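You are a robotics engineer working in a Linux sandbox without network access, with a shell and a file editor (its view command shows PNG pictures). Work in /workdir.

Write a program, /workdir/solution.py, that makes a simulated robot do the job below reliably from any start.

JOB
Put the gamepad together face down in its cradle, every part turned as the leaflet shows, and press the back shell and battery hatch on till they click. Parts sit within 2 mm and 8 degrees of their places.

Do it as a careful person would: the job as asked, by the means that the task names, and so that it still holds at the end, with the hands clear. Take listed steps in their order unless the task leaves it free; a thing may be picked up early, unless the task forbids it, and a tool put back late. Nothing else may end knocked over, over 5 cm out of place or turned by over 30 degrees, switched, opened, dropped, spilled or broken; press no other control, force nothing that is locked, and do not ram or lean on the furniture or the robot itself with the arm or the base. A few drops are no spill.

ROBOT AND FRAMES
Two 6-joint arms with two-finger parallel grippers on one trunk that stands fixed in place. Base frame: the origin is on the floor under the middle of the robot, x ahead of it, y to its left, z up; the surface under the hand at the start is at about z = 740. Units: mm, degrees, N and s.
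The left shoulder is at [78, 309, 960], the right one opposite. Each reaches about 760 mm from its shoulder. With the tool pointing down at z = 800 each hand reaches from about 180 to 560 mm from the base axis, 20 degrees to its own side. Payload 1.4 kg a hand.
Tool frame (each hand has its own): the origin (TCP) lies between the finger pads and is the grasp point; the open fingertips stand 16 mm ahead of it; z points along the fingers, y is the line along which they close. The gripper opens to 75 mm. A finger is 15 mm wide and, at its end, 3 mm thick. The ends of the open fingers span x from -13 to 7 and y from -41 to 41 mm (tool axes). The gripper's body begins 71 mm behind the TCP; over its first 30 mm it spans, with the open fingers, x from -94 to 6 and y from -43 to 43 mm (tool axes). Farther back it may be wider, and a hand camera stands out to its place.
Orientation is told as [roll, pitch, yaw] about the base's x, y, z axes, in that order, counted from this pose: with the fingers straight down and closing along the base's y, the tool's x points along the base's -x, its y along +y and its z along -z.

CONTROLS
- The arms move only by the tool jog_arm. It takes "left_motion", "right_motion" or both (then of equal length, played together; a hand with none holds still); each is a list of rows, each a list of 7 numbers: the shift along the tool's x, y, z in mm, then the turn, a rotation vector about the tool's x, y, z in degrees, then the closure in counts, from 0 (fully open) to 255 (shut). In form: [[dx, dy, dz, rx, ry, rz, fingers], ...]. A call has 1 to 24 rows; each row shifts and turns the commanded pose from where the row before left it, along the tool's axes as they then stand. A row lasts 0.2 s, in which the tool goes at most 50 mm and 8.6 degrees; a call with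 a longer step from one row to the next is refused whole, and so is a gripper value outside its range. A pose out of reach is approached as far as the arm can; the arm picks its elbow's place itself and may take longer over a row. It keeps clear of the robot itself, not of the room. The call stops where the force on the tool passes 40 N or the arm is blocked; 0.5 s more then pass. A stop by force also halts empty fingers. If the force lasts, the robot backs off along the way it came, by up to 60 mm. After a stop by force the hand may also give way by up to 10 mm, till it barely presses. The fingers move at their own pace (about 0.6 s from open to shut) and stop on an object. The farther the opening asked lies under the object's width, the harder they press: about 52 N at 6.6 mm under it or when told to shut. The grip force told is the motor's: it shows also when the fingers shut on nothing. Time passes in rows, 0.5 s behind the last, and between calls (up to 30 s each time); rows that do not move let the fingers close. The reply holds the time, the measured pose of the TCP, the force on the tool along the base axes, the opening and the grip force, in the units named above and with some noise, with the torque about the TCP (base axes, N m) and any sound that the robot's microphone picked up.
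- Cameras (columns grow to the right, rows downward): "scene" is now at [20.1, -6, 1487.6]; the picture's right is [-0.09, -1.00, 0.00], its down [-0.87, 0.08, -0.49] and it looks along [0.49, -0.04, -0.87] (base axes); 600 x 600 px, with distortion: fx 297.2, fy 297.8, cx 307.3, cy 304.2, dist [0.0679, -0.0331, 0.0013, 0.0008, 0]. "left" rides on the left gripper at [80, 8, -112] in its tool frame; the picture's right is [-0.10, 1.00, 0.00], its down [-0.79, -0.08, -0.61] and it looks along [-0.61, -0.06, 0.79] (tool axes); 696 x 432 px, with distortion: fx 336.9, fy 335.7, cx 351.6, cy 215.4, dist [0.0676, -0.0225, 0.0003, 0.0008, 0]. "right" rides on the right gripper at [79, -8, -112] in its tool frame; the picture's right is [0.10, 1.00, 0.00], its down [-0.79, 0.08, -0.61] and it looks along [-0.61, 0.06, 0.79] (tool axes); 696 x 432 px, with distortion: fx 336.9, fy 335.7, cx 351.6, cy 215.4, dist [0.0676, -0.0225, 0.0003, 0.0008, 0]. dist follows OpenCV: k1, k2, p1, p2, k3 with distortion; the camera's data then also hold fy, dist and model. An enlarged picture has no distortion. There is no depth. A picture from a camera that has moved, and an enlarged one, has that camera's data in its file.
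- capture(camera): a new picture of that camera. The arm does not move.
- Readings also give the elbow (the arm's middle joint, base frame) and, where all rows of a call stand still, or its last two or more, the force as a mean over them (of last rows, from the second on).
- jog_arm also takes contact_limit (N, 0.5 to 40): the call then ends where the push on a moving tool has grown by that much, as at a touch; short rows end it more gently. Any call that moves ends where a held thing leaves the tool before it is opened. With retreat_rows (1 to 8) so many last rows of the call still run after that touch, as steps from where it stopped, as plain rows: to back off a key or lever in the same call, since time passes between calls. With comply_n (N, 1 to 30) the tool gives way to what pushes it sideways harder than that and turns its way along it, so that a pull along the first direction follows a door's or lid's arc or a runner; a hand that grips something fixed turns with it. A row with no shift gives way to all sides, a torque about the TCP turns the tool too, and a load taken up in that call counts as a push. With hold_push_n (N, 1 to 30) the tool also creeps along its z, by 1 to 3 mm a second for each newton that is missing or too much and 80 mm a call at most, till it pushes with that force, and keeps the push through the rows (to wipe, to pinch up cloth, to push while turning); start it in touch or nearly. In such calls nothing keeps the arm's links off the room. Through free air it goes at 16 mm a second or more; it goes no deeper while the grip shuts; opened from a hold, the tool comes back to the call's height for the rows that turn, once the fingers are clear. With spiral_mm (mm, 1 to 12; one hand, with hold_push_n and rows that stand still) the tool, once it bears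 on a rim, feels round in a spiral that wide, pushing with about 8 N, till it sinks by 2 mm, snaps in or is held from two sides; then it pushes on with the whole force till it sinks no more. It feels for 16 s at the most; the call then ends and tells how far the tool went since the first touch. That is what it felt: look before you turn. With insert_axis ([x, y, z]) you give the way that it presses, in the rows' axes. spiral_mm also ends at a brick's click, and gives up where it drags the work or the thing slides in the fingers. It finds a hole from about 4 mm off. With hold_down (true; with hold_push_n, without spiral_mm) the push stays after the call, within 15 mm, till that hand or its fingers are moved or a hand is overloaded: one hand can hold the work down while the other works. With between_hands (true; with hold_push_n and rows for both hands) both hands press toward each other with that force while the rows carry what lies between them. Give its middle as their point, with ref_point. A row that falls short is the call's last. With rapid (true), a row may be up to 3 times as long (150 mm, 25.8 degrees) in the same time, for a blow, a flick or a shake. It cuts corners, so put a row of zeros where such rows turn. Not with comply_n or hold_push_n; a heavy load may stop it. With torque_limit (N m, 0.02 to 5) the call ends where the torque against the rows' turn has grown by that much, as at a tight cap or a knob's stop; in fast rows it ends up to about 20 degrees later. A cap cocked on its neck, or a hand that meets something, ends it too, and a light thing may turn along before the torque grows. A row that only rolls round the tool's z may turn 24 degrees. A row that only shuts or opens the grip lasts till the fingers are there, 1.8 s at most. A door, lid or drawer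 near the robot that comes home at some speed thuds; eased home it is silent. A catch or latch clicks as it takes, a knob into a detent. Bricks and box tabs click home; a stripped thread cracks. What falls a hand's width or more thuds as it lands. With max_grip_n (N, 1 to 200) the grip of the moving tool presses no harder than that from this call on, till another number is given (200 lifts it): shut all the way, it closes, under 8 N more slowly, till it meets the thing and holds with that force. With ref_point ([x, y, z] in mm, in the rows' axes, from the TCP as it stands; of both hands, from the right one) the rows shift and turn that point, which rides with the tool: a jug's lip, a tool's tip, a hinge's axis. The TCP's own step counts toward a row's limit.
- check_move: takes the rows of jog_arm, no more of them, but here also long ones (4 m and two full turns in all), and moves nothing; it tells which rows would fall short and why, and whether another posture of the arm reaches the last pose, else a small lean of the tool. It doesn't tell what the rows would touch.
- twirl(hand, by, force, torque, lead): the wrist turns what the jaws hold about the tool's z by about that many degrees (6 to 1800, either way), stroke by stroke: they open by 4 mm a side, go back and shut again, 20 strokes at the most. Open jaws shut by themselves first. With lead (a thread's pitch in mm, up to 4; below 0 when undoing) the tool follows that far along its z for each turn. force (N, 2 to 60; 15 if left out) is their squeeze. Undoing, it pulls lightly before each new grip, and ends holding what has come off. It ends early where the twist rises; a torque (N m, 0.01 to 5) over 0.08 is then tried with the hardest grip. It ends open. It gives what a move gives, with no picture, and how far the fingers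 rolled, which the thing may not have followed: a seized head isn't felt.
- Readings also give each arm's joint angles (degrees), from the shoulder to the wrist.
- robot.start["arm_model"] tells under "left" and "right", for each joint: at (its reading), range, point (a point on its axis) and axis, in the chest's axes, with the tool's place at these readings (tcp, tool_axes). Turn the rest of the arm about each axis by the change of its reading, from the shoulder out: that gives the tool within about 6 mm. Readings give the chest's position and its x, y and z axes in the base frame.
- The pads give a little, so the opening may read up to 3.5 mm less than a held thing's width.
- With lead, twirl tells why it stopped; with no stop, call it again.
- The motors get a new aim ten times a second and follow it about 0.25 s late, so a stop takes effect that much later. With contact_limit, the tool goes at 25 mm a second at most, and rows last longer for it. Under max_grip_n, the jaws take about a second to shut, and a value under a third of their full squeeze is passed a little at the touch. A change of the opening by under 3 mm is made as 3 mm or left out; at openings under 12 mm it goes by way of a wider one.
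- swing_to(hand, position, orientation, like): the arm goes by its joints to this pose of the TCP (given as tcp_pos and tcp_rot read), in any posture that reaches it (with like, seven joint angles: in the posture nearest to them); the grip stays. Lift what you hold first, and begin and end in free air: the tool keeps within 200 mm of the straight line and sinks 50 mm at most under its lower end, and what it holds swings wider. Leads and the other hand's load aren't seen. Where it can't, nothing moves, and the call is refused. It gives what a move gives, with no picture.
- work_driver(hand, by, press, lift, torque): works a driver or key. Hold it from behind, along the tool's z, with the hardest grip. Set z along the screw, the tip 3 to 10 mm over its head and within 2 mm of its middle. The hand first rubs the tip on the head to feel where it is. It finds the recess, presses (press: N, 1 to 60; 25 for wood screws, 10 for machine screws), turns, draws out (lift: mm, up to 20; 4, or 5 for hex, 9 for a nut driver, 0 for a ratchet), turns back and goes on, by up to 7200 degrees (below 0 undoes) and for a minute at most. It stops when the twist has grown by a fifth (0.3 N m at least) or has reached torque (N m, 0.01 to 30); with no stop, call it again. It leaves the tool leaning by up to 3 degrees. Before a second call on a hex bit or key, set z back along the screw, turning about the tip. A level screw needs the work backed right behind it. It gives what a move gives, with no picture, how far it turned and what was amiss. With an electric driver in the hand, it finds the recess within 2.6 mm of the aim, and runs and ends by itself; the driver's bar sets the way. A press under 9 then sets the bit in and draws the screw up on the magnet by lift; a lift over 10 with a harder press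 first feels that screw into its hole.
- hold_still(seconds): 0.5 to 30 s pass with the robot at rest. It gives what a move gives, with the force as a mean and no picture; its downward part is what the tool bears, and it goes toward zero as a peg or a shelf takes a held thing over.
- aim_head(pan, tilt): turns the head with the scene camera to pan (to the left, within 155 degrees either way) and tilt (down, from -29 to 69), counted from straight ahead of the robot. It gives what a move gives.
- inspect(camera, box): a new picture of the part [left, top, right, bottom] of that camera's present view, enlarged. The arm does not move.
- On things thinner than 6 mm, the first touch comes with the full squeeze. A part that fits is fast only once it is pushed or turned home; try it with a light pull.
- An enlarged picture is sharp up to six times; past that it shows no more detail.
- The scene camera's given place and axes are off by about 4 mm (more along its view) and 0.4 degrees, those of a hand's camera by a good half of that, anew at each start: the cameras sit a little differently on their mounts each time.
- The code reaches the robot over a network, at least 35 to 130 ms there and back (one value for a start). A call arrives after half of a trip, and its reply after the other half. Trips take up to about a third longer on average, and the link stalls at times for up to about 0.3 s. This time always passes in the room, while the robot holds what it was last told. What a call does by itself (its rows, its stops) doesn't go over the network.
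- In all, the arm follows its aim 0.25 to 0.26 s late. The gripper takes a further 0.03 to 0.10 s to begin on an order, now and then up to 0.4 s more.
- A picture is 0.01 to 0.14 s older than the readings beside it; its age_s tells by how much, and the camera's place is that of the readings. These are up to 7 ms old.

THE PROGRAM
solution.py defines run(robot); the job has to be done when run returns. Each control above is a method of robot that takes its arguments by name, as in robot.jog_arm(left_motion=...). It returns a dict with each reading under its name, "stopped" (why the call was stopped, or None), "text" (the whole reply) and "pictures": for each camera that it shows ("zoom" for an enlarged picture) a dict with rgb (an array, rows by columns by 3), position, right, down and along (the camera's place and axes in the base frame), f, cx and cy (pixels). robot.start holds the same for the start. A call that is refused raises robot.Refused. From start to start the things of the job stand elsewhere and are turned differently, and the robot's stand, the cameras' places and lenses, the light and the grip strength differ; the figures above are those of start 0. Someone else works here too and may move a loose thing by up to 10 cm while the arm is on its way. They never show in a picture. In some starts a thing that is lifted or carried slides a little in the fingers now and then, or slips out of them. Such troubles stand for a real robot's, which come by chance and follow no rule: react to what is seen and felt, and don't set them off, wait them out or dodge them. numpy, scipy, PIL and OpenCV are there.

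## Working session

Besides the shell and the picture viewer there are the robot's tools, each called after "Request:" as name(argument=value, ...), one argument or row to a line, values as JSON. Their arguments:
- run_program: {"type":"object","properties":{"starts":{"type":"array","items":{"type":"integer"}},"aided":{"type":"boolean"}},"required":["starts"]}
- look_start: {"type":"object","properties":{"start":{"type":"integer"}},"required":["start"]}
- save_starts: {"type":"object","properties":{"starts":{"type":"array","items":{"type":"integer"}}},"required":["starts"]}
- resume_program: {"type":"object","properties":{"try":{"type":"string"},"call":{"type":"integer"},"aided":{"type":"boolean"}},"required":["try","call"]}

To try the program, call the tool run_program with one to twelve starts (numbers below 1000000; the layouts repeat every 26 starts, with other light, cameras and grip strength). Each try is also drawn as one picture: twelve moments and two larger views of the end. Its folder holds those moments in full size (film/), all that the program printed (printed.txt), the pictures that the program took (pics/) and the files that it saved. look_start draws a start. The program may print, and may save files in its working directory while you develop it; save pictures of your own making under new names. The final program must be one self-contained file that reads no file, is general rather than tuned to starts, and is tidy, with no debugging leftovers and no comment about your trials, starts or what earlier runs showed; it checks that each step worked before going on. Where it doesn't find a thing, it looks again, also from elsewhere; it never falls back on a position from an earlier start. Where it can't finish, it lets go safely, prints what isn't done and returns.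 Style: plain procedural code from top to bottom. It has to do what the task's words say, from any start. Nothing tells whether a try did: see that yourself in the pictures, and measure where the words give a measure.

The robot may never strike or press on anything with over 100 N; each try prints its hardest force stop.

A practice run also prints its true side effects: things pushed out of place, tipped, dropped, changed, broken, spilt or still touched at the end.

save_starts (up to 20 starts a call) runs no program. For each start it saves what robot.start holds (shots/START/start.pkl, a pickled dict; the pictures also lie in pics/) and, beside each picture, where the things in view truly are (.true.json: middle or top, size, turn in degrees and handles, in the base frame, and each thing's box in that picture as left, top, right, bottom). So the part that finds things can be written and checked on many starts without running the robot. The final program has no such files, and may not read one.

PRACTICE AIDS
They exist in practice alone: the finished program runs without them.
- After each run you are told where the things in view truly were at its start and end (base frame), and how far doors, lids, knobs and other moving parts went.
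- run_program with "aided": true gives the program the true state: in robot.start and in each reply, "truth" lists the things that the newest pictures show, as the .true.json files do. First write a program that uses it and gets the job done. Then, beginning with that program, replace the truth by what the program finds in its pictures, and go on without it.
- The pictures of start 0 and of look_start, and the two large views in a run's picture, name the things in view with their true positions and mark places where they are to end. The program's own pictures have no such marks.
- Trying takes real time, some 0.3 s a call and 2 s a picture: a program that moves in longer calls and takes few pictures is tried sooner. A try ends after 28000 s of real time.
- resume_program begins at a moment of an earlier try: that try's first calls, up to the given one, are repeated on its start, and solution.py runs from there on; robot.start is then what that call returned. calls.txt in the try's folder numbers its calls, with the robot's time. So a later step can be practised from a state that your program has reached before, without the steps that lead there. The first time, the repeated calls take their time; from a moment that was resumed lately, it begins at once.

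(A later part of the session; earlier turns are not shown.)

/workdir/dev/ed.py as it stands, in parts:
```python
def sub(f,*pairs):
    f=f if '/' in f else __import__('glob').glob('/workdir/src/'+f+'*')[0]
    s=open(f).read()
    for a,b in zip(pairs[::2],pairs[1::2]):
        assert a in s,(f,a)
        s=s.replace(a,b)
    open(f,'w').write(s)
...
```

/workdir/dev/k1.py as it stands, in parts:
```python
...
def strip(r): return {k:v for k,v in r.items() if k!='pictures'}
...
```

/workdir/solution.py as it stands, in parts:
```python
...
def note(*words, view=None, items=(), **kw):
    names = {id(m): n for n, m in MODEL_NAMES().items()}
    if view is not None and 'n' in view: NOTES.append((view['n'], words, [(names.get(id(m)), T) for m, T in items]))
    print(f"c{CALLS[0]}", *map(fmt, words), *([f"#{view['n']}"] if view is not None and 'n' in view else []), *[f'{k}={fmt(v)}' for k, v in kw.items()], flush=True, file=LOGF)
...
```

```bash
cd /workdir; sed -n 1,300p src/l_handle.py
```

```text
# ---------------------------------------------------------------- looking at parts with a hand's camera

def surroundings(part=None):
    """The models and poses of everything that may hide a part."""
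    bodies = [(FIXTURES, STATION['cradle']), (SHELL, STATION['shell'])]
    bodies += [(other['kind']['model'], STATION['shell'] @ other['pose']) for other in PLACED]
    return bodies + [(other['kind']['model'], other['pose']) for other in LOOSE if other is not part]


def forget(part):
    LOOSE[:] = [other for other in LOOSE if other is not part]


def give_up_on(part):
    MISTAKEN.append((part['name'], part['pose'][:3, 3]))
    if part['handled']:
        LOST.add(part['name'])
    forget(part)


def lookout(part, turn):
    """A hand, and a pose for it that gives its camera a steep view of a part."""
    point, radius = part['pose'][:3, 3], part['kind']['model']['radius']
    heights, options = widened(obstacle_map(part), 15) + 8, []
    for hand, pitch, farther in itertools.product(SIDE, range(-5, 50, 5), (0, 25, 50)):
        bearing = np.degrees(np.arctan2(point[1] - 300 * SIDE[hand], point[0] - 60))
        for share in (1, 0.5, 0):
            T = viewpoint(point, bearing + turn * share, pitch, 180 + 1.2 * radius + farther, 15 + radius / 14)
            q = joints_for(hand, T)
            if leeway(q) > 8:
                at_work = abs(PARKED[hand] - ARMS[hand]['q']).max() > 5
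                cost = pitch + farther / 3 + abs(turn) * (1 - share) - 12 * at_work - SIDE[hand] * point[1] / 15
                options.append((-cost - 3 * max(clearance(hand, T, heights)[0], 0), (hand, T)))
    if not options:
        raise Failure(f'the {part["name"]} is out of reach')
    return ranked(options)[0][1]


def look_at(robot, part, turn):
    """Bring a hand's camera over a part. Gives that hand."""
    hand, T = lookout(part, turn)
    visit(robot, hand, T, part)
    if ARMS[hand]['opening'] < 70:
        set_fingers(robot, hand, 75)
    return hand


def hand_views(robot):
    """Pictures of the work place from close by, as far as the hands reach."""
    views = []
    for point in work_place():
        try:
            hand = look_at(robot, dict(name='work place', kind=KINDS['back shell'], pose=at(*point)), 0)
            views.append(snap(robot, hand, point, 150))
        except Failure:
            recover(robot)
    return views


def grounded(part, T, view, score):
    """A part's size tells its distance and its tilt only roughly, so set it onto what bears it, on the line
    of sight on which it was last seen. A large part on the shell may rest at any height."""
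    kind, point, sight = part['kind'], T[:3, 3], part['pose'][:3, 3] - part['eye']
    if kind['model']['radius'] > 40 and overlap(STATION['cradle area'], kind, T) > 0.7:
        return T
    ups = (kind['lies'][:, 2] @ kind['symmetries'][:, :3, :3]).reshape(-1, 3) @ T[:3, :3].T
    tilt = np.degrees(np.cross(ups[ups[:, 2].argmax()], [0, 0, 1]))
    highest = widened(obstacle_map(part, False), 1)

    def merit(result):
        aside = norm(np.cross(result[1][:3, 3] - part['eye'], sight)) / norm(sight)
        return result[0] * (1 - 0.01 * abs(result[1][2, 3] - point[2])) * (2 + np.exp(-0.5 * (aside / 4) ** 2))

    if norm(tilt) < 10:
        R = rotation(tilt) @ T[:3, :3]
        flats = [lying_low(kind, R, view, point), lying(kind, R, view, point, highest), lying(kind, R, view, point)]
        fits = [judge(kind, P, view, belief(2, 2, 0.1, 0.2, 0.2, 10), surroundings(part), (8, 4, 2.5))
                for P in {round(P[2, 3]): P for P in flats}.values()]
        flat_score, flat = max(fits, key=merit)
        note('  flat', scores=np.array([f[0] for f in fits]), free=score, tilt=tilt, dz=np.array([f[1][2, 3] - point[2] for f in fits]), chosen=flat[2, 3])
        if max(fit_[0] for fit_ in fits) > 0.88 * score:
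            return flat
    low, high = lying_low(kind, T[:3, :3], view, point), lying(kind, T[:3, :3], view, point, highest)
    return sorted([low, T, high], key=lambda P: P[2, 3])[1]


def deepened(part, T, view):
    """In a flat view a small error in the arm's height moves a part a long way. Its size then tells better
    whether it lies farther off."""
    sight = (T - view['pose'])[:3, 3] / norm((T - view['pose'])[:3, 3])
    if sight[2] < -0.65:
        return T
    _, P = judge(part['kind'], T, view, belief(10, 10, 10, 0.2, 0.2, 10), surroundings(part), (10, 5, 3, 2.5))
    return at(*sight * np.clip((P - T)[:3, 3] @ sight, 0, 8)) @ T


def examine(robot, hand, part, doubt, first_look=True):
    """Find a loose part, up to `doubt` mm from where it is thought to be. Tells how clearly it was seen.
    A poor match widens the search to other ways in which it may lie."""
    kind, point = part['kind'], part['pose'][:3, 3]
    view = snap(robot, hand, point, kind['model']['radius'] + doubt + 2)

    def best_with(rotations):
        poses = [part['pose']]
        for R in rotations:
            high, low = lying(kind, R, view, point), lying_low(kind, R, view, point)
            poses += [high] + [low] * int(high[2, 3] - low[2, 3] > 4)
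        return recognise(kind, view, poses, doubt, 3, surroundings(part))

    score, T = best_with(kind['lies'] if first_look else [])
    if score < 0.5 and kind['model']['radius'] < 27:
        other_score, P = best_with(kind['tumbled' if first_look else 'lies'])
        note('  tumbled', score=score, other=other_score)
        score, T = (other_score, P) if other_score > 1.1 * score else (score, T)
    if score > 0.3 and kind['model']['radius'] < 12 and T[2, 2] > 0.9:
        # From above, a button on its head has the outline of an upright one, but more edges within it.
        other_score, P = recognise(kind, view, [T @ frame(spin(0, 180))], 3, 3, surroundings(part))
        if 1.07 * other_score * coverage(kind['model'], P, view) > score * coverage(kind['model'], T, view):
            note('  inverted', score=score, other=other_score)
            score, T = other_score, P
    if score > 0.3:
        T = deepened(part, grounded(part, T, view, score), view)
    score *= credit(part['name'], T, part['handled'] or part['name'] in LOST)
    note('examine', part['name'], view=view, items=[(kind['model'], T)], score=score, off=offset(T, part['pose']), T=T, up=T[2, :3])
    if score > 0.3:
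        part.update(pose=T, eye=view['pose'][:3, 3])
    return score


def find(robot, name, seat, troubles):
    """A loose part of this kind, seen from close by, or None. A doubtful one is taken only if no better one
    turns up. After each trouble it is looked at from another side."""
    doubtful = []
    for attempt in range(10):
        parts = [part for part in LOOSE if part['name'] == name]
        if parts:
            part = min(parts, key=lambda p: norm(p['pose'][:3, 3] - seat[:3, 3]) - 1000 * p['handled'])
            for turn in np.roll([0, 45, -45, 90, -90], -troubles)[:2]:
                score = examine(robot, look_at(robot, part, turn), part, 14)
                if score > (0.3 if part['handled'] else 0.45):
                    return part
                if score > 0.3:
                    doubtful.append((score, dict(part)))
            give_up_on(part)
        if attempt > 2 and doubtful:
            LOOSE.append(ranked(doubtful)[0][1])
            return LOOSE[-1]
        if attempt % 3 == 0:
            survey(robot, head_views(robot), [other for other in KINDS if missing(other) > 0])
        else:
            survey(robot, (head_views if attempt % 3 == 1 else hand_views)(robot), [name], name in LOST)
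    return None


def cross_turn(view, T, others):
    """By how much the direction pad's cross is turned from a pose that fits its disc."""
    prior = belief(0.1, 0.1, 0.1, 0.2, 0.2, 3, axes=T[:3, :3])
    fits = [fit(CROSS, T @ at(yaw=yaw), [view], prior, others, (6, 3), gap=3) for yaw in range(-42, 48, 6)]
    P, support, _ = max(fits, key=lambda f: f[1])
    note('  cross', view=view, items=[(CROSS, P)], supports=np.array([f[1] for f in fits]), turn=rotvec((inv(T) @ P)[:3, :3])[2])
    return at(yaw=rotvec((inv(T) @ P)[:3, :3])[2] if support > 0.3 else 0)


def locate_held(view, hand, others=()):
    """Measure how the held part sits in the fingers. What the picture cannot tell is taken from how it was
    gripped, unless it has clearly slid. Tells whether the part was seen."""
    part, T = ARMS[hand]['held'], tool_pose(hand)
    if ARMS[hand]['opening'] < part['width'] - 5:
        raise Failure(f'the {part["name"]} slipped out of the fingers')
    kind, last = part['kind'], T @ part['in_hand']
    factor = reduction(kind['model'], pixels_per_mm(view, last[:3, 3]))
    small, pinch, reaches = reduced(view, factor), at(*carry(T, PINCH)), (2 * factor + 1, factor + 2, 2.5)
    firm, loose = (belief(*spreads, axes=T[:3, :3], pivot=pinch[:3, 3] - last[:3, 3])
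                   for spreads in ((1.3, 0.5, 1.3, 0.8, 2, 0.8), (1.5, 0.6, 2, 1.5, 6, 1.5)))
    starts = [last, slide(kind['model'], last, small, 1.5, others)[0]]
    score, P = ranked(judge(kind, P, view, firm, others, reaches, T @ part['gripped']) for P in starts)[0]
    turned = [pinch @ frame(rotation(angle * T[:3, 1])) @ inv(pinch) @ last for angle in (0, -10, 10, -22, 22)]
    results = ranked(judge(kind, slide(kind['model'], Q, small, 8, others)[0], small, loose, others) for Q in turned)
    free_score, Q = ranked(judge(kind, Q, view, loose, others, reaches) for _, Q in results[:2])[0]
    note('held', view=view, items=[(kind['model'], P), (kind['model'], Q)], score=score, off=offset(inv(T) @ P, part['gripped']), free=free_score, slid=offset(inv(T) @ Q, part['gripped']))
    if free_score > 1.4 * score + 0.05 and score < 0.7 * part['clarity']:
        score, P, part['gripped'] = free_score, Q, inv(T) @ Q
        note('SLID')
    if score > 0.2:
        turn = cross_turn(view, P, others) if part['name'] == 'direction pad' else at()
        part.update(in_hand=inv(T) @ P @ turn, gripped=part['gripped'] @ turn, clarity=score)
    return score > 0.2


def level_shell():
    """The front shell where it was last seen. It has some play in its cradle, but stays flat."""
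    return shifted(STATION['cradle'], offset(STATION['shell'], STATION['cradle']) * [1, 1, 0, 0, 0, 1])


def locate_base(view, doubt, others):
    """Refine the pose of the front shell, on the back shell once that is on."""
    model, local, hiding = SHELL, at(), [(part['kind']['model'], STATION['shell'] @ part['pose']) for part in PLACED]
    for k, part in enumerate(PLACED):
        if part['name'] == 'back shell':
            model, local, hiding = part['kind']['model'], part['pose'], hiding[k + 1:]
    expected, prior, others = level_shell() @ local, belief(1.5, 1.5, 1.2, 0.5, 0.5, 0.3), hiding + others
    scale = pixels_per_mm(view, expected[:3, 3])
    starts = [expected, slide(model, expected, view, 2 + 2 * doubt, others, max(1, round(scale / 3)))[0]]
    fits = [fit(model, T, [view], prior, others, (max(0.8 * scale, 4), 4, 2.5), expected) for T in starts]
    T, support, _ = max(fits, key=lambda f: f[1])
    note('base', view=view, items=[(model, T)], support=support, off=offset(T, expected), total=offset(T @ inv(local), STATION['cradle']))
    if support > 0.25:
        STATION['shell'] = T @ inv(local)


# ---------------------------------------------------------------- picking and placing

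def held_pose(hand):
    return tool_pose(hand) @ ARMS[hand]['held']['in_hand']


def widest_gap(grasp, width, heights):
    """How far to open the fingers for a grasp: as wide as leaves them well clear of everything."""
    for spare, margin in ((12, 2), (9, 2), (6, 0)):
        if lift_needed(widened(heights, margin), grasp, TIP_POINTS, gap_for(width, spare))[0] < 0:
            return gap_for(width, spare)
    return gap_for(width, 4.5)


def pick(robot, part, seat):
    """Grip a part and lift it. Gives the hand, and the effort planned for seating the part as it is held, if
    that can be done."""
    kind = part['kind']
    for look in range(5):
        hand, grasp, width, planned = plan(part, seat, 0.8 + 0.8 * look ** 2)
        change = offset(raised(grasp, HOVER), tool_pose(hand))
        if look and norm(change[:3]) < 10 and norm(change[3:]) < 17:
            break
        TRIED.append((hand, grasp))
        visit(robot, hand, raised(grasp, HOVER), part)
        TRIED.pop()
        set_fingers(robot, hand, 75)
        if examine(robot, hand, part, 5, False) < 0.2:
            raise Failure(f'the {part["name"]} is not where it was')
    else:
        raise Failure(f'no grasp of the {part["name"]} was settled on')
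    arm, weights = ARMS[hand], np.array([0.4, 0.4, 0.4, 0.05, 0.05, 0.05])
    TRIED.append((hand, grasp))
    set_fingers(robot, hand, widest_gap(grasp, width, obstacle_map(part)))
    glide(robot, hand, [raised(grasp, 20), raised(grasp, 14)], 6, learn=True)
    line_up(robot, hand, raised(grasp, 14), PINCH, weights / 2, 2)
    glide(robot, hand, [on_arc(hand, grasp, 2.5)], 4, learn=True)
    for _ in range(3):
        angle = line_up(robot, hand, grasp, PINCH, weights, 2)
        if angle < 0.15:
            break
        dip(robot, hand, angle)
    view = snap(robot, hand, part['pose'][:3, 3], kind['model']['radius'] + 5)
    note('before closing', view=view, items=[(kind['model'], part['pose'])], off=offset(tool_pose(hand), grasp), gap=arm['opening'])
    if (tool_pose(hand) - grasp)[2, 3] > 2.5:
        raise Failure(f'the fingers met something on their way to the {part["name"]}')
    nominal, actual = inv(grasp) @ part['pose'], inv(tool_pose(hand)) @ part['pose']
    gripped = shifted(nominal, offset(actual, nominal) * [1, 0, 1, 0, 1, 0])
    set_fingers(robot, hand, 0, max_grip_n=kind['force'])
    note('closed', arm['opening'], width, force=arm['reply'][hand + '_grip_force'])
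    part.update(in_hand=gripped, gripped=gripped, width=width, clarity=1)
    if abs(arm['opening'] - width) > 2.6:
        part['misses'] += arm['opening'] < 3
        let_go(robot, hand, part)
        if part['misses'] > 1:
            give_up_on(part)
        raise Failure(f'the fingers did not close on the {part["name"]}')
    forget(part)
    arm['held'], part['handled'] = part, True
    rise(robot, hand, HOVER)
    return hand, planned if check_held(robot, hand) else None


def check_held(robot, hand):
    radius = ARMS[hand]['held']['kind']['model']['radius']
    return locate_held(snap(robot, hand, held_pose(hand)[:3, 3], radius + 8), hand)


def let_go(robot, hand, part):
    """Open the fingers just enough, and take them straight up. If they cannot open then, they are wedged in
    something that has come up with them: set that back, and leave it with a narrower gap."""
    arm, low = ARMS[hand], tool_pose(hand)
    if arm['held']:
        part['pose'], arm['held'] = held_pose(hand), None
        LOOSE.append(part)
    gap = gap_for(max(part['width'], arm['opening']), 3.5)
    for narrower in (0, 3.1):
        if narrower:
            note('WEDGED')
            glide(robot, hand, [low], 4)
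        set_fingers(robot, hand, gap - narrower, rows=3)
        rise(robot, hand, HOVER)
        set_fingers(robot, hand, 75)
        if arm['opening'] > 65:
            return


def sink(robot, hand, level_of, lift):
    """Lower the held part straight down till it is `lift` over a pose, or will go no further."""
    for _ in range(3):
```

```bash
cd /workdir; sed -n 301,600p src/l_handle.py; cat src/m_run.py
```

```text
        way = held_pose(hand)[2, 3] - level_of[2, 3] - lift
        note('  sink', way)
        if way < 0.7:
            return
        glide(robot, hand, [raised(tool_pose(hand), -min(way, 12))], 2.5)


def put_down(robot, hand, seat):
    """Lay the held part on the mat so that it can be gripped better."""
    part = ARMS[hand]['held']
    poses, rests, _ = stopovers(part, seat)
    leans = frame(rotation(np.outer(TILTS, part['in_hand'][1, :3])))
    poses = poses[:, None, None] @ part['kind']['symmetries'][:, None] @ leans
    costs, lifts = held_effort(hand, poses, 12)
    costs += rests.clip(0, 100)[:, None, None] + TILT_COSTS + 0.2 * lifts
    k = np.unravel_index(costs.argmin(), costs.shape)
    if np.isinf(costs[k]):
        raise Failure(f'there is no place to put the {part["name"]} down')
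    pose, lift = poses[k], max(lifts[k], MAT + 0.3 - carry(poses[k], part['kind']['skin'])[:, 2].min())
    note('put down', cost=costs[k], pose=pose, lift=lift, tilt=TILTS[k[2]])
    visit(robot, hand, raised(pose, lift + 12) @ inv(part['in_hand']))
    check_held(robot, hand)
    sink(robot, hand, pose, lift)
    let_go(robot, hand, part)


def observe(robot, hand, seat, doubt):
    """Measure the held part and the shell in one picture. Tells whether the part was seen. The back shell
    hides too much of the front shell, which then counts as being where it was last seen."""
    model, T = ARMS[hand]['held']['kind']['model'], held_pose(hand)
    view = snap(robot, hand, [T[:3, 3], (STATION['shell'] @ seat)[:3, 3]], max(model['radius'] + 6, 22))
    if ARMS[hand]['held']['name'] != 'back shell':
        locate_base(view, doubt, [(model, T)])
    seen = locate_held(view, hand, surroundings()[1:])
    note('observed', offset(held_pose(hand), STATION['shell'] @ seat))
    return seen


def has_slid(part, in_hand, shift, turn):
    change = offset(part['in_hand'], in_hand)
    return norm(change[:3]) > shift or norm(change[3:]) > turn


def approach(robot, hand, seat, planned):
    """Bring the held part over its place, turned the way that suits the hand best. Gives that place and how
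    far over it the part has to be let go, or None if the part sits in the fingers much worse than planned."""
    part = ARMS[hand]['held']
    kind, seats = part['kind'], seat @ part['kind']['symmetries']
    for _ in range(3):
        STATION['shell'], in_hand = level_shell(), part['in_hand']
        tools = STATION['shell'] @ seats @ inv(in_hand)
        costs, lifts = held_effort(hand, STATION['shell'] @ seats, kind['drop'] + 2)
        costs += poor_view(tools)
        k = costs.argmin()
        note('insert', part['name'], cost=costs[k], lift=lifts[k], q=joints_for(hand, tools[k]), slant=slant(tools[k]))
        TRIED.extend((hand, T) for T in (tools if np.isinf(costs[k]) else [tools[k]]))
        if costs[k] > planned + 6:
            break
        visit(robot, hand, raised(tools[k], kind['entry'] + 12))
        if not observe(robot, hand, seats[k], 2):
            break
        if not has_slid(part, in_hand, 2, 6):
            return seats[k], lifts[k]
        TRIED.pop()
    return None


def insert(robot, hand, seat, lift):
    """Lower the held part into its place, given in the shell's frame, and let it go. Tells whether it went in."""
    part = ARMS[hand]['held']
    kind, entry, in_hand = part['kind'], part['kind']['entry'], part['in_hand']
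    ahead, lever = tool_pose(hand)[:2, :3] @ SIGHT, np.radians(kind['lever'])
    weights = np.array([1, 1, 1, 0.1 + lever / 3, 0.1 + lever / 3, 0.02 + lever])
    tip = inv(seat)[:3, :3] @ [0, 0, kind['skin'][:, 2].min()]
    asides = np.array([(0, 0), (0, 0), (1.2, 0), (-1.2, 0), (0, 1), (0, -1)]) @ [ahead, ahead[::-1] * [-1, 1]] / norm(ahead)

    def goal(height):
        return at(*aside, height) @ STATION['shell'] @ seat @ inv(part['in_hand'])

    for attempt, aside in enumerate(asides):
        glide(robot, hand, [goal(entry + 8), on_arc(hand, goal(entry), 4.5)], 4, learn=True)
        for _ in range(2):
            observe(robot, hand, seat, 0.7)
            if has_slid(part, in_hand, 3.5, 12):
                return False
            angle = line_up(robot, hand, goal(entry), carry(part['in_hand'], tip), weights)
        dip(robot, hand, angle + 0.2)
        note('dipped', offset(held_pose(hand), STATION['shell'] @ seat))
        sink(robot, hand, STATION['shell'] @ seat, lift)
        observe(robot, hand, seat, 0.7)
        *beside, height = (held_pose(hand) - STATION['shell'] @ seat)[:3, 3]
        if height < max(lift + 1.5, entry - 3, kind['proud'] + 1) and norm(beside) < 1.5 + 0.4 * attempt:
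            let_go(robot, hand, part)
            return True
        note('BLOCKED', beside=norm(beside), height=height)
        rise(robot, hand, 10)
        if height > max(entry, lift) + 3.5:
            break
    return False


def check_seat(robot, hand, part, seat):
    """Whether a part that was let go lies in its place."""
    kind = part['kind']
    view = snap(robot, hand, (STATION['shell'] @ seat)[:3, 3], max(kind['model']['radius'] + 8, 22))
    locate_base(view, 1, [(kind['model'], STATION['shell'] @ seat)])
    place = min(STATION['shell'] @ seat @ kind['symmetries'], key=lambda P: norm(offset(P, part['pose'])[3:]))
    others, prior = surroundings(part), belief(1, 1, 0.1, 0.5, 0.5, 3)
    score, T = recognise(kind, view, [place, raised(place, 4)], 6, 1, others)
    levelled = frame(place[:3, :3], on_level(view, project(view, T[:3, 3]), place[2, 3])[0])
    fits = [judge(kind, P, view, prior, others, reaches, place) for P in (place, levelled) for reaches in ((10, 5, 2.5), (4, 2.5))]
    home_score, P = ranked(fits)[0]
    note('SEAT', part['name'], view=view, items=[(kind['model'], P)], score=home_score, off=offset(P, place), free=score, free_off=offset(T, place))
    part['pose'] = T
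    return home_score > max(0.72 * score, 0.2) and norm(offset(P, place)[:3]) < 1.3


def is_seated(robot, hand, part, seat):
    """Check a part from where the hand is. A doubt is settled from two other sides, which have to agree."""
    def from_side(turn):
        return check_seat(robot, look_at(robot, dict(part, pose=STATION['shell'] @ seat), turn), part, seat)

    return check_seat(robot, hand, part, seat) or all(from_side(turn) for turn in (-40, 40))


def press(robot, point):
    """Press straight down on a point with shut fingertips till something snaps in. Tells whether it did."""
    leaning = np.array([tool(point, yaw, pitch) for yaw in range(-180, 180, 15) for pitch in range(-30, 35, 5)])
    tools, maps = leaning @ at(-1.5, 0, -16), clearance_maps(obstacle_map())
    efforts = {hand: effort(hand, tools, 0, 3, 0, maps) for hand in SIDE}
    hand = min(SIDE, key=lambda hand: efforts[hand][0].min())
    arm, k = ARMS[hand], efforts[hand][0].argmin()
    if np.isinf(efforts[hand][0][k]):
        return False
    T = raised(tools[k], efforts[hand][1][k])
    note('press', hand, cost=efforts[hand][0][k], lift=efforts[hand][1][k], q=joints_for(hand, T), lean=np.degrees(np.arcsin(T[2, :2])))
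    visit(robot, hand, raised(T, 25))
    set_fingers(robot, hand, 0, max_grip_n=15)
    glide(robot, hand, [raised(T, 10)], 5)
    line_up(robot, hand, raised(T, 10), PINCH, np.array([0.4, 0.4, 0.4, 0.05, 0.05, 0.05]), 2)
    glide(robot, hand, [raised(T, -1)], 3)
    checkpoint('touch')
    for force in (20, 25, 30):
        if not snapped():
            down = -read_pose(arm['reply'], hand)[2, :3]
            command(robot, hand, [inverse(hand, arm['aim'])] * 20, hold_push_n=force, insert_axis=down.tolist())
            note('pushed', force, tool=tool_pose(hand))
            arm['astray'] = True
    rise(robot, hand, HOVER if steer(robot, hand, way_up(hand, HOVER)[-1]) else 110)
    note('risen', tool=tool_pose(hand))
    set_fingers(robot, hand, 75)
    return snapped()


def snapped():
    """Whether the last that was heard of a catch in this step was its snapping in."""
    return next(('snap' in sound for sound in SOUNDS[::-1] if 'snap' in sound or 'pop' in sound), False)


def recover(robot):
    """After a mishap: raise the hands, and note where a part that has slipped out should lie."""
    for hand, arm in ARMS.items():
        part = arm['held']
        if arm['astray']:
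            steer(robot, hand, arm['motors'])
        if part:
            set_fingers(robot, hand, 0, rows=4)
        if part and arm['opening'] < part['width'] - 5:
            part['pose'], arm['held'] = held_pose(hand), None
            part['pose'][2, 3] += lift_needed(obstacle_map(), part['pose'], part['kind']['skin'])[0]
            LOOSE.append(part)
        if tool_pose(hand)[2, 3] < PLATE + 70:
            with contextlib.suppress(Failure):
                rise(robot, hand, HOVER)
        if not arm['held']:
            set_fingers(robot, hand, 75)


def holding():
    return [hand for hand in SIDE if ARMS[hand]['held']]


def seat_part(robot, part, seat):
    """Pick a part up and put it into its place. Tells whether it is there."""
    hand, planned = pick(robot, part, STATION['shell'] @ seat)
    place = planned and approach(robot, hand, seat, planned)
    if not place or not insert(robot, hand, *place):
        return False
    if part['kind']['crown']:
        checkpoint('lying' + part['name'][:4])
        return press(robot, carry(STATION['shell'] @ seat, part['kind']['crown']))
    return is_seated(robot, hand, part, seat)


def fit_part(robot, name, seat):
    """Find a part and put it into its place; where that goes wrong, begin again."""
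    del TRIED[:], SOUNDS[:]
    troubles = 0
    for _ in range(14):
        STATION['shell'] = level_shell()
        try:
            for hand in holding():
                put_down(robot, hand, STATION['shell'] @ seat)
            part = find(robot, name, STATION['shell'] @ seat, troubles)
            if not part:
                break
            done = seat_part(robot, part, seat)
            note('SEATED' if done else 'NOT DONE')
        except Failure as trouble:
            note('TROUBLE', trouble)
            troubles += 1
            recover(robot)
            done = KINDS[name]['crown'] and snapped() and not holding()
        if done:
            forget(part)
            PLACED.append(dict(part, pose=seat))
            return
    raise Failure(f'the {name} could not be fitted')


def review(robot, placed):
    """Look at a placed part again, since fitting its neighbours may have unseated it. If so, it is loose again."""
    part = dict(placed, pose=STATION['shell'] @ placed['pose'])
    PLACED[:] = [other for other in PLACED if other is not placed]
    LOOSE.append(part)
    try:
        seated = is_seated(robot, look_at(robot, part, 0), part, placed['pose'])
    except Failure:
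        recover(robot)
        seated = True
    note('REVIEWED' if seated else 'UNSEATED', part['name'])
    if seated:
        forget(part)
        PLACED.append(placed)


def pending(steps):
    return [(name, seat) for name, seat in steps if not any(np.allclose(part['pose'], seat) for part in PLACED)]


def fit_layer(robot, layer):
    for _ in range(3):
        for name, seat in pending(layer):
            checkpoint(str(len(PLACED)))
            note('STEP', name)
            fit_part(robot, name, seat)
        checkpoint('review' + str(len(PLACED)))
        for placed in PLACED[-len(layer):-1]:
            review(robot, placed)
        if not pending(layer):
            return
    raise Failure('the parts do not stay in their places')


# ---------------------------------------------------------------- the job

def prepare(robot):
    """Find the front shell and calibrate both arms on it. If that fails, look again from another side."""
    for pan in (20, -20, 0):
        try:
            for hand in SIDE:
                swing(robot, hand, PARKED[hand])
            find_shell(robot)
            for hand in SIDE:
                calibrate(robot, hand)
                swing(robot, hand, PARKED[hand])
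            return
        except Failure as trouble:
            note('TROUBLE', trouble)
            turn_head(robot, pan)
    raise Failure('the front shell was not seen clearly enough')


def withdraw(robot):
    """Lay down whatever is still held, and take the hands away."""
    for hand in holding():
        with contextlib.suppress(Failure):
            put_down(robot, hand, STATION['shell'] @ dict(STEPS)[ARMS[hand]['held']['name']])
    for hand in SIDE if 'fixed' in STATION else []:
        with contextlib.suppress(Failure):
            park(robot, hand)


def run(robot):
    start_arms(robot)
    start_cameras(robot)
    try:
        prepare(robot)
        survey(robot, head_views(robot), KINDS)
        for layer in LAYERS:
            fit_layer(robot, layer)
    except Failure as trouble:
        print(f'Stopped: {trouble}. Not fitted: {", ".join(name for name, _ in pending(STEPS))}.')
    withdraw(robot)
```

```bash
cd /workdir; rm -rf src_040; cp -r src src_040; cat dev/ed.py
cat > dev/final.py <<'EOF'
"""Build the clean solution from src: python3 dev/final.py [out]"""
import ast, glob, re, sys
out = sys.argv[1] if len(sys.argv) > 1 else '/workdir/solution.py'
text = '\n\n\n'.join(open(f).read().strip('\n') for f in sorted(glob.glob('/workdir/src/*.py'))) + '\n'
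lines = [l for l in text.split('\n') if not re.match(r'\s*(note|checkpoint)\(', l) and not l.endswith('# dev')]
text = '\n'.join(lines)
text = re.sub(r'except Failure as \w+:  # note', 'except Failure:', text)
tree = ast.parse(text)
assert 'note(' not in text and 'checkpoint' not in text
# unused names
defined = {n.name for n in tree.body if isinstance(n, (ast.FunctionDef, ast.ClassDef))}
for n in tree.body:
    if isinstance(n, ast.Assign):
        defined |= {x.id for t in n.targets for x in ast.walk(t) if isinstance(x, ast.Name)}
    if isinstance(n, (ast.Import, ast.ImportFrom)):
        defined |= {a.asname or a.name for a in n.names}
used = {n.id for n in ast.walk(tree) if isinstance(n, ast.Name) and isinstance(n.ctx, ast.Load)}
print('unused globals:', defined - used - {'run'})
import builtins
for f in [n for n in tree.body if isinstance(n, ast.FunctionDef)]:
    stored = {n.id for n in ast.walk(f) if isinstance(n, ast.Name) and isinstance(n.ctx, ast.Store)}
    stored |= {n.name for n in ast.walk(f) if isinstance(n, ast.ExceptHandler) and n.name}
    args = {a.arg for n in ast.walk(f) if isinstance(n, ast.arguments) for a in n.args + n.kwonlyargs + [x for x in (n.vararg, n.kwarg) if x]}
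    inner = {n.name for n in ast.walk(f) if isinstance(n, ast.FunctionDef)}
    loaded = {n.id for n in ast.walk(f) if isinstance(n, ast.Name) and isinstance(n.ctx, ast.Load)}
    if (stored | args) - loaded - {'_'}: print('unused in', f.name, (stored | args) - loaded - {'_'})
    unknown = loaded - stored - args - inner - defined - set(dir(builtins))
    if unknown: print('UNKNOWN in', f.name, unknown)
    if (stored | args) & defined: print('  shadows in', f.name, (stored | args) & defined)
for k, l in enumerate(text.split('\n')):
    if len(l) > 120: print('long', k + 1, len(l), l.strip()[:60])
open(out, 'w').write(text)
print(len(text.split('\n')), 'lines')
EOF
python3 dev/final.py /tmp/clean.py
```

```text
def sub(f,*pairs):
    f=f if '/' in f else __import__('glob').glob('/workdir/src/'+f+'*')[0]
    s=open(f).read()
    for a,b in zip(pairs[::2],pairs[1::2]):
        assert a in s,(f,a)
        s=s.replace(a,b)
    open(f,'w').write(s)
def between(f,a,b,new):
    f=f if '/' in f else __import__('glob').glob('/workdir/src/'+f+'*')[0]
    s=open(f).read(); i=s.index(a); j=s.index(b,i+1) if b else len(s)
    open(f,'w').write(s[:i]+new+s[j:])
unused globals: set()
  shadows in take_reply {'line'}
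  shadows in solid {'ends'}
  shadows in edge_points {'ends'}
  shadows in viewpoint {'rise'}
  shadows in locate_shell {'turns'}
unused in calibrate {'errors'}
  shadows in map_station {'wall'}
  shadows in colour_match {'kind'}
  shadows in lying {'kind'}
  shadows in lying_low {'kind'}
  shadows in usualness {'kind'}
  shadows in judge {'kind'}
  shadows in recognise {'kind'}
  shadows in evenly_lit {'kind'}
  shadows in candidates {'kind'}
  shadows in overlap {'kind'}
  shadows in credit {'kind'}
  shadows in survey {'kind'}
  shadows in grasp_effort {'kind'}
  shadows in seat_effort {'kind'}
  shadows in staging_poses {'kind'}
  shadows in stopovers {'kind'}
  shadows in plan {'kind'}
unused in grounded {'flat_score'}
  shadows in grounded {'kind'}
  shadows in examine {'kind'}
  shadows in locate_held {'kind'}
unused in pick {'view'}
  shadows in pick {'kind'}
  shadows in approach {'kind'}
  shadows in insert {'kind'}
  shadows in check_seat {'kind'}
unused in fit_part {'trouble'}
unused in prepare {'trouble'}
long 167 125 USUAL_CORRECTION = np.r_[np.zeros(6), 0, 0.038, 0.058, 0.455
long 634 125 profile = [(side * x, z) for side in (1, -1) for x, z in ((t
long 660 128 body = np.vstack([level(rectangle(0, 0, 41.9 - bevel, 59.9 -
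long 703 133 force=force, proud=proud, crown=crown, skin=np.vstack([s[0] 
long 725 121 'cell': kind(cell(), 'navy', grip((0, 0, 0), turns(1, 24)[:,
long 727 121 'direction pad': kind(direction_pad(), 'black', grip((0, 0, 
long 735 128 kinds[colour + ' button'] = kind(button(colour), colour, gri
long 792 123 view.update(q=arm['q'], pose=pose, opening=arm['opening'], b
long 812 122 for body, pose, shrink in [(model, T, 0.12)] + [(body, pose,
long 851 123 profile = sum(sample(smooth(view), (pixels + k * normals[:, 
long 1002 122 starts = [slide(SHELL, shifted(guess, np.r_[0, 0, 0, turn * 
long 1114 131 z = -(x * planes[:, 0] + y * planes[:, 1] + planes[:, 3]) / 
long 1220 125 view['reduced', factor] = dict(camera=view['camera'], rgb=rg
long 1319 126 light = np.maximum(green / np.where(green > 1.15 * red, COLO
long 1414 123 seen = [part for part in seen if part['name'] != name or nor
long 1415 126 seen.append(dict(name=name, kind=kind, pose=T, score=score, 
long 1418 121 if missing(part['name'], LOOSE) > 0 and part['score'] * (1 -
long 1472 122 return effort(hand, poses[..., None, :, :] @ kind['grasps'],
long 1961 124 asides = np.array([(0, 0), (0, 0), (1.2, 0), (-1.2, 0), (0, 
long 1995 131 fits = [judge(kind, P, view, prior, others, reaches, place) 
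2166 lines
```

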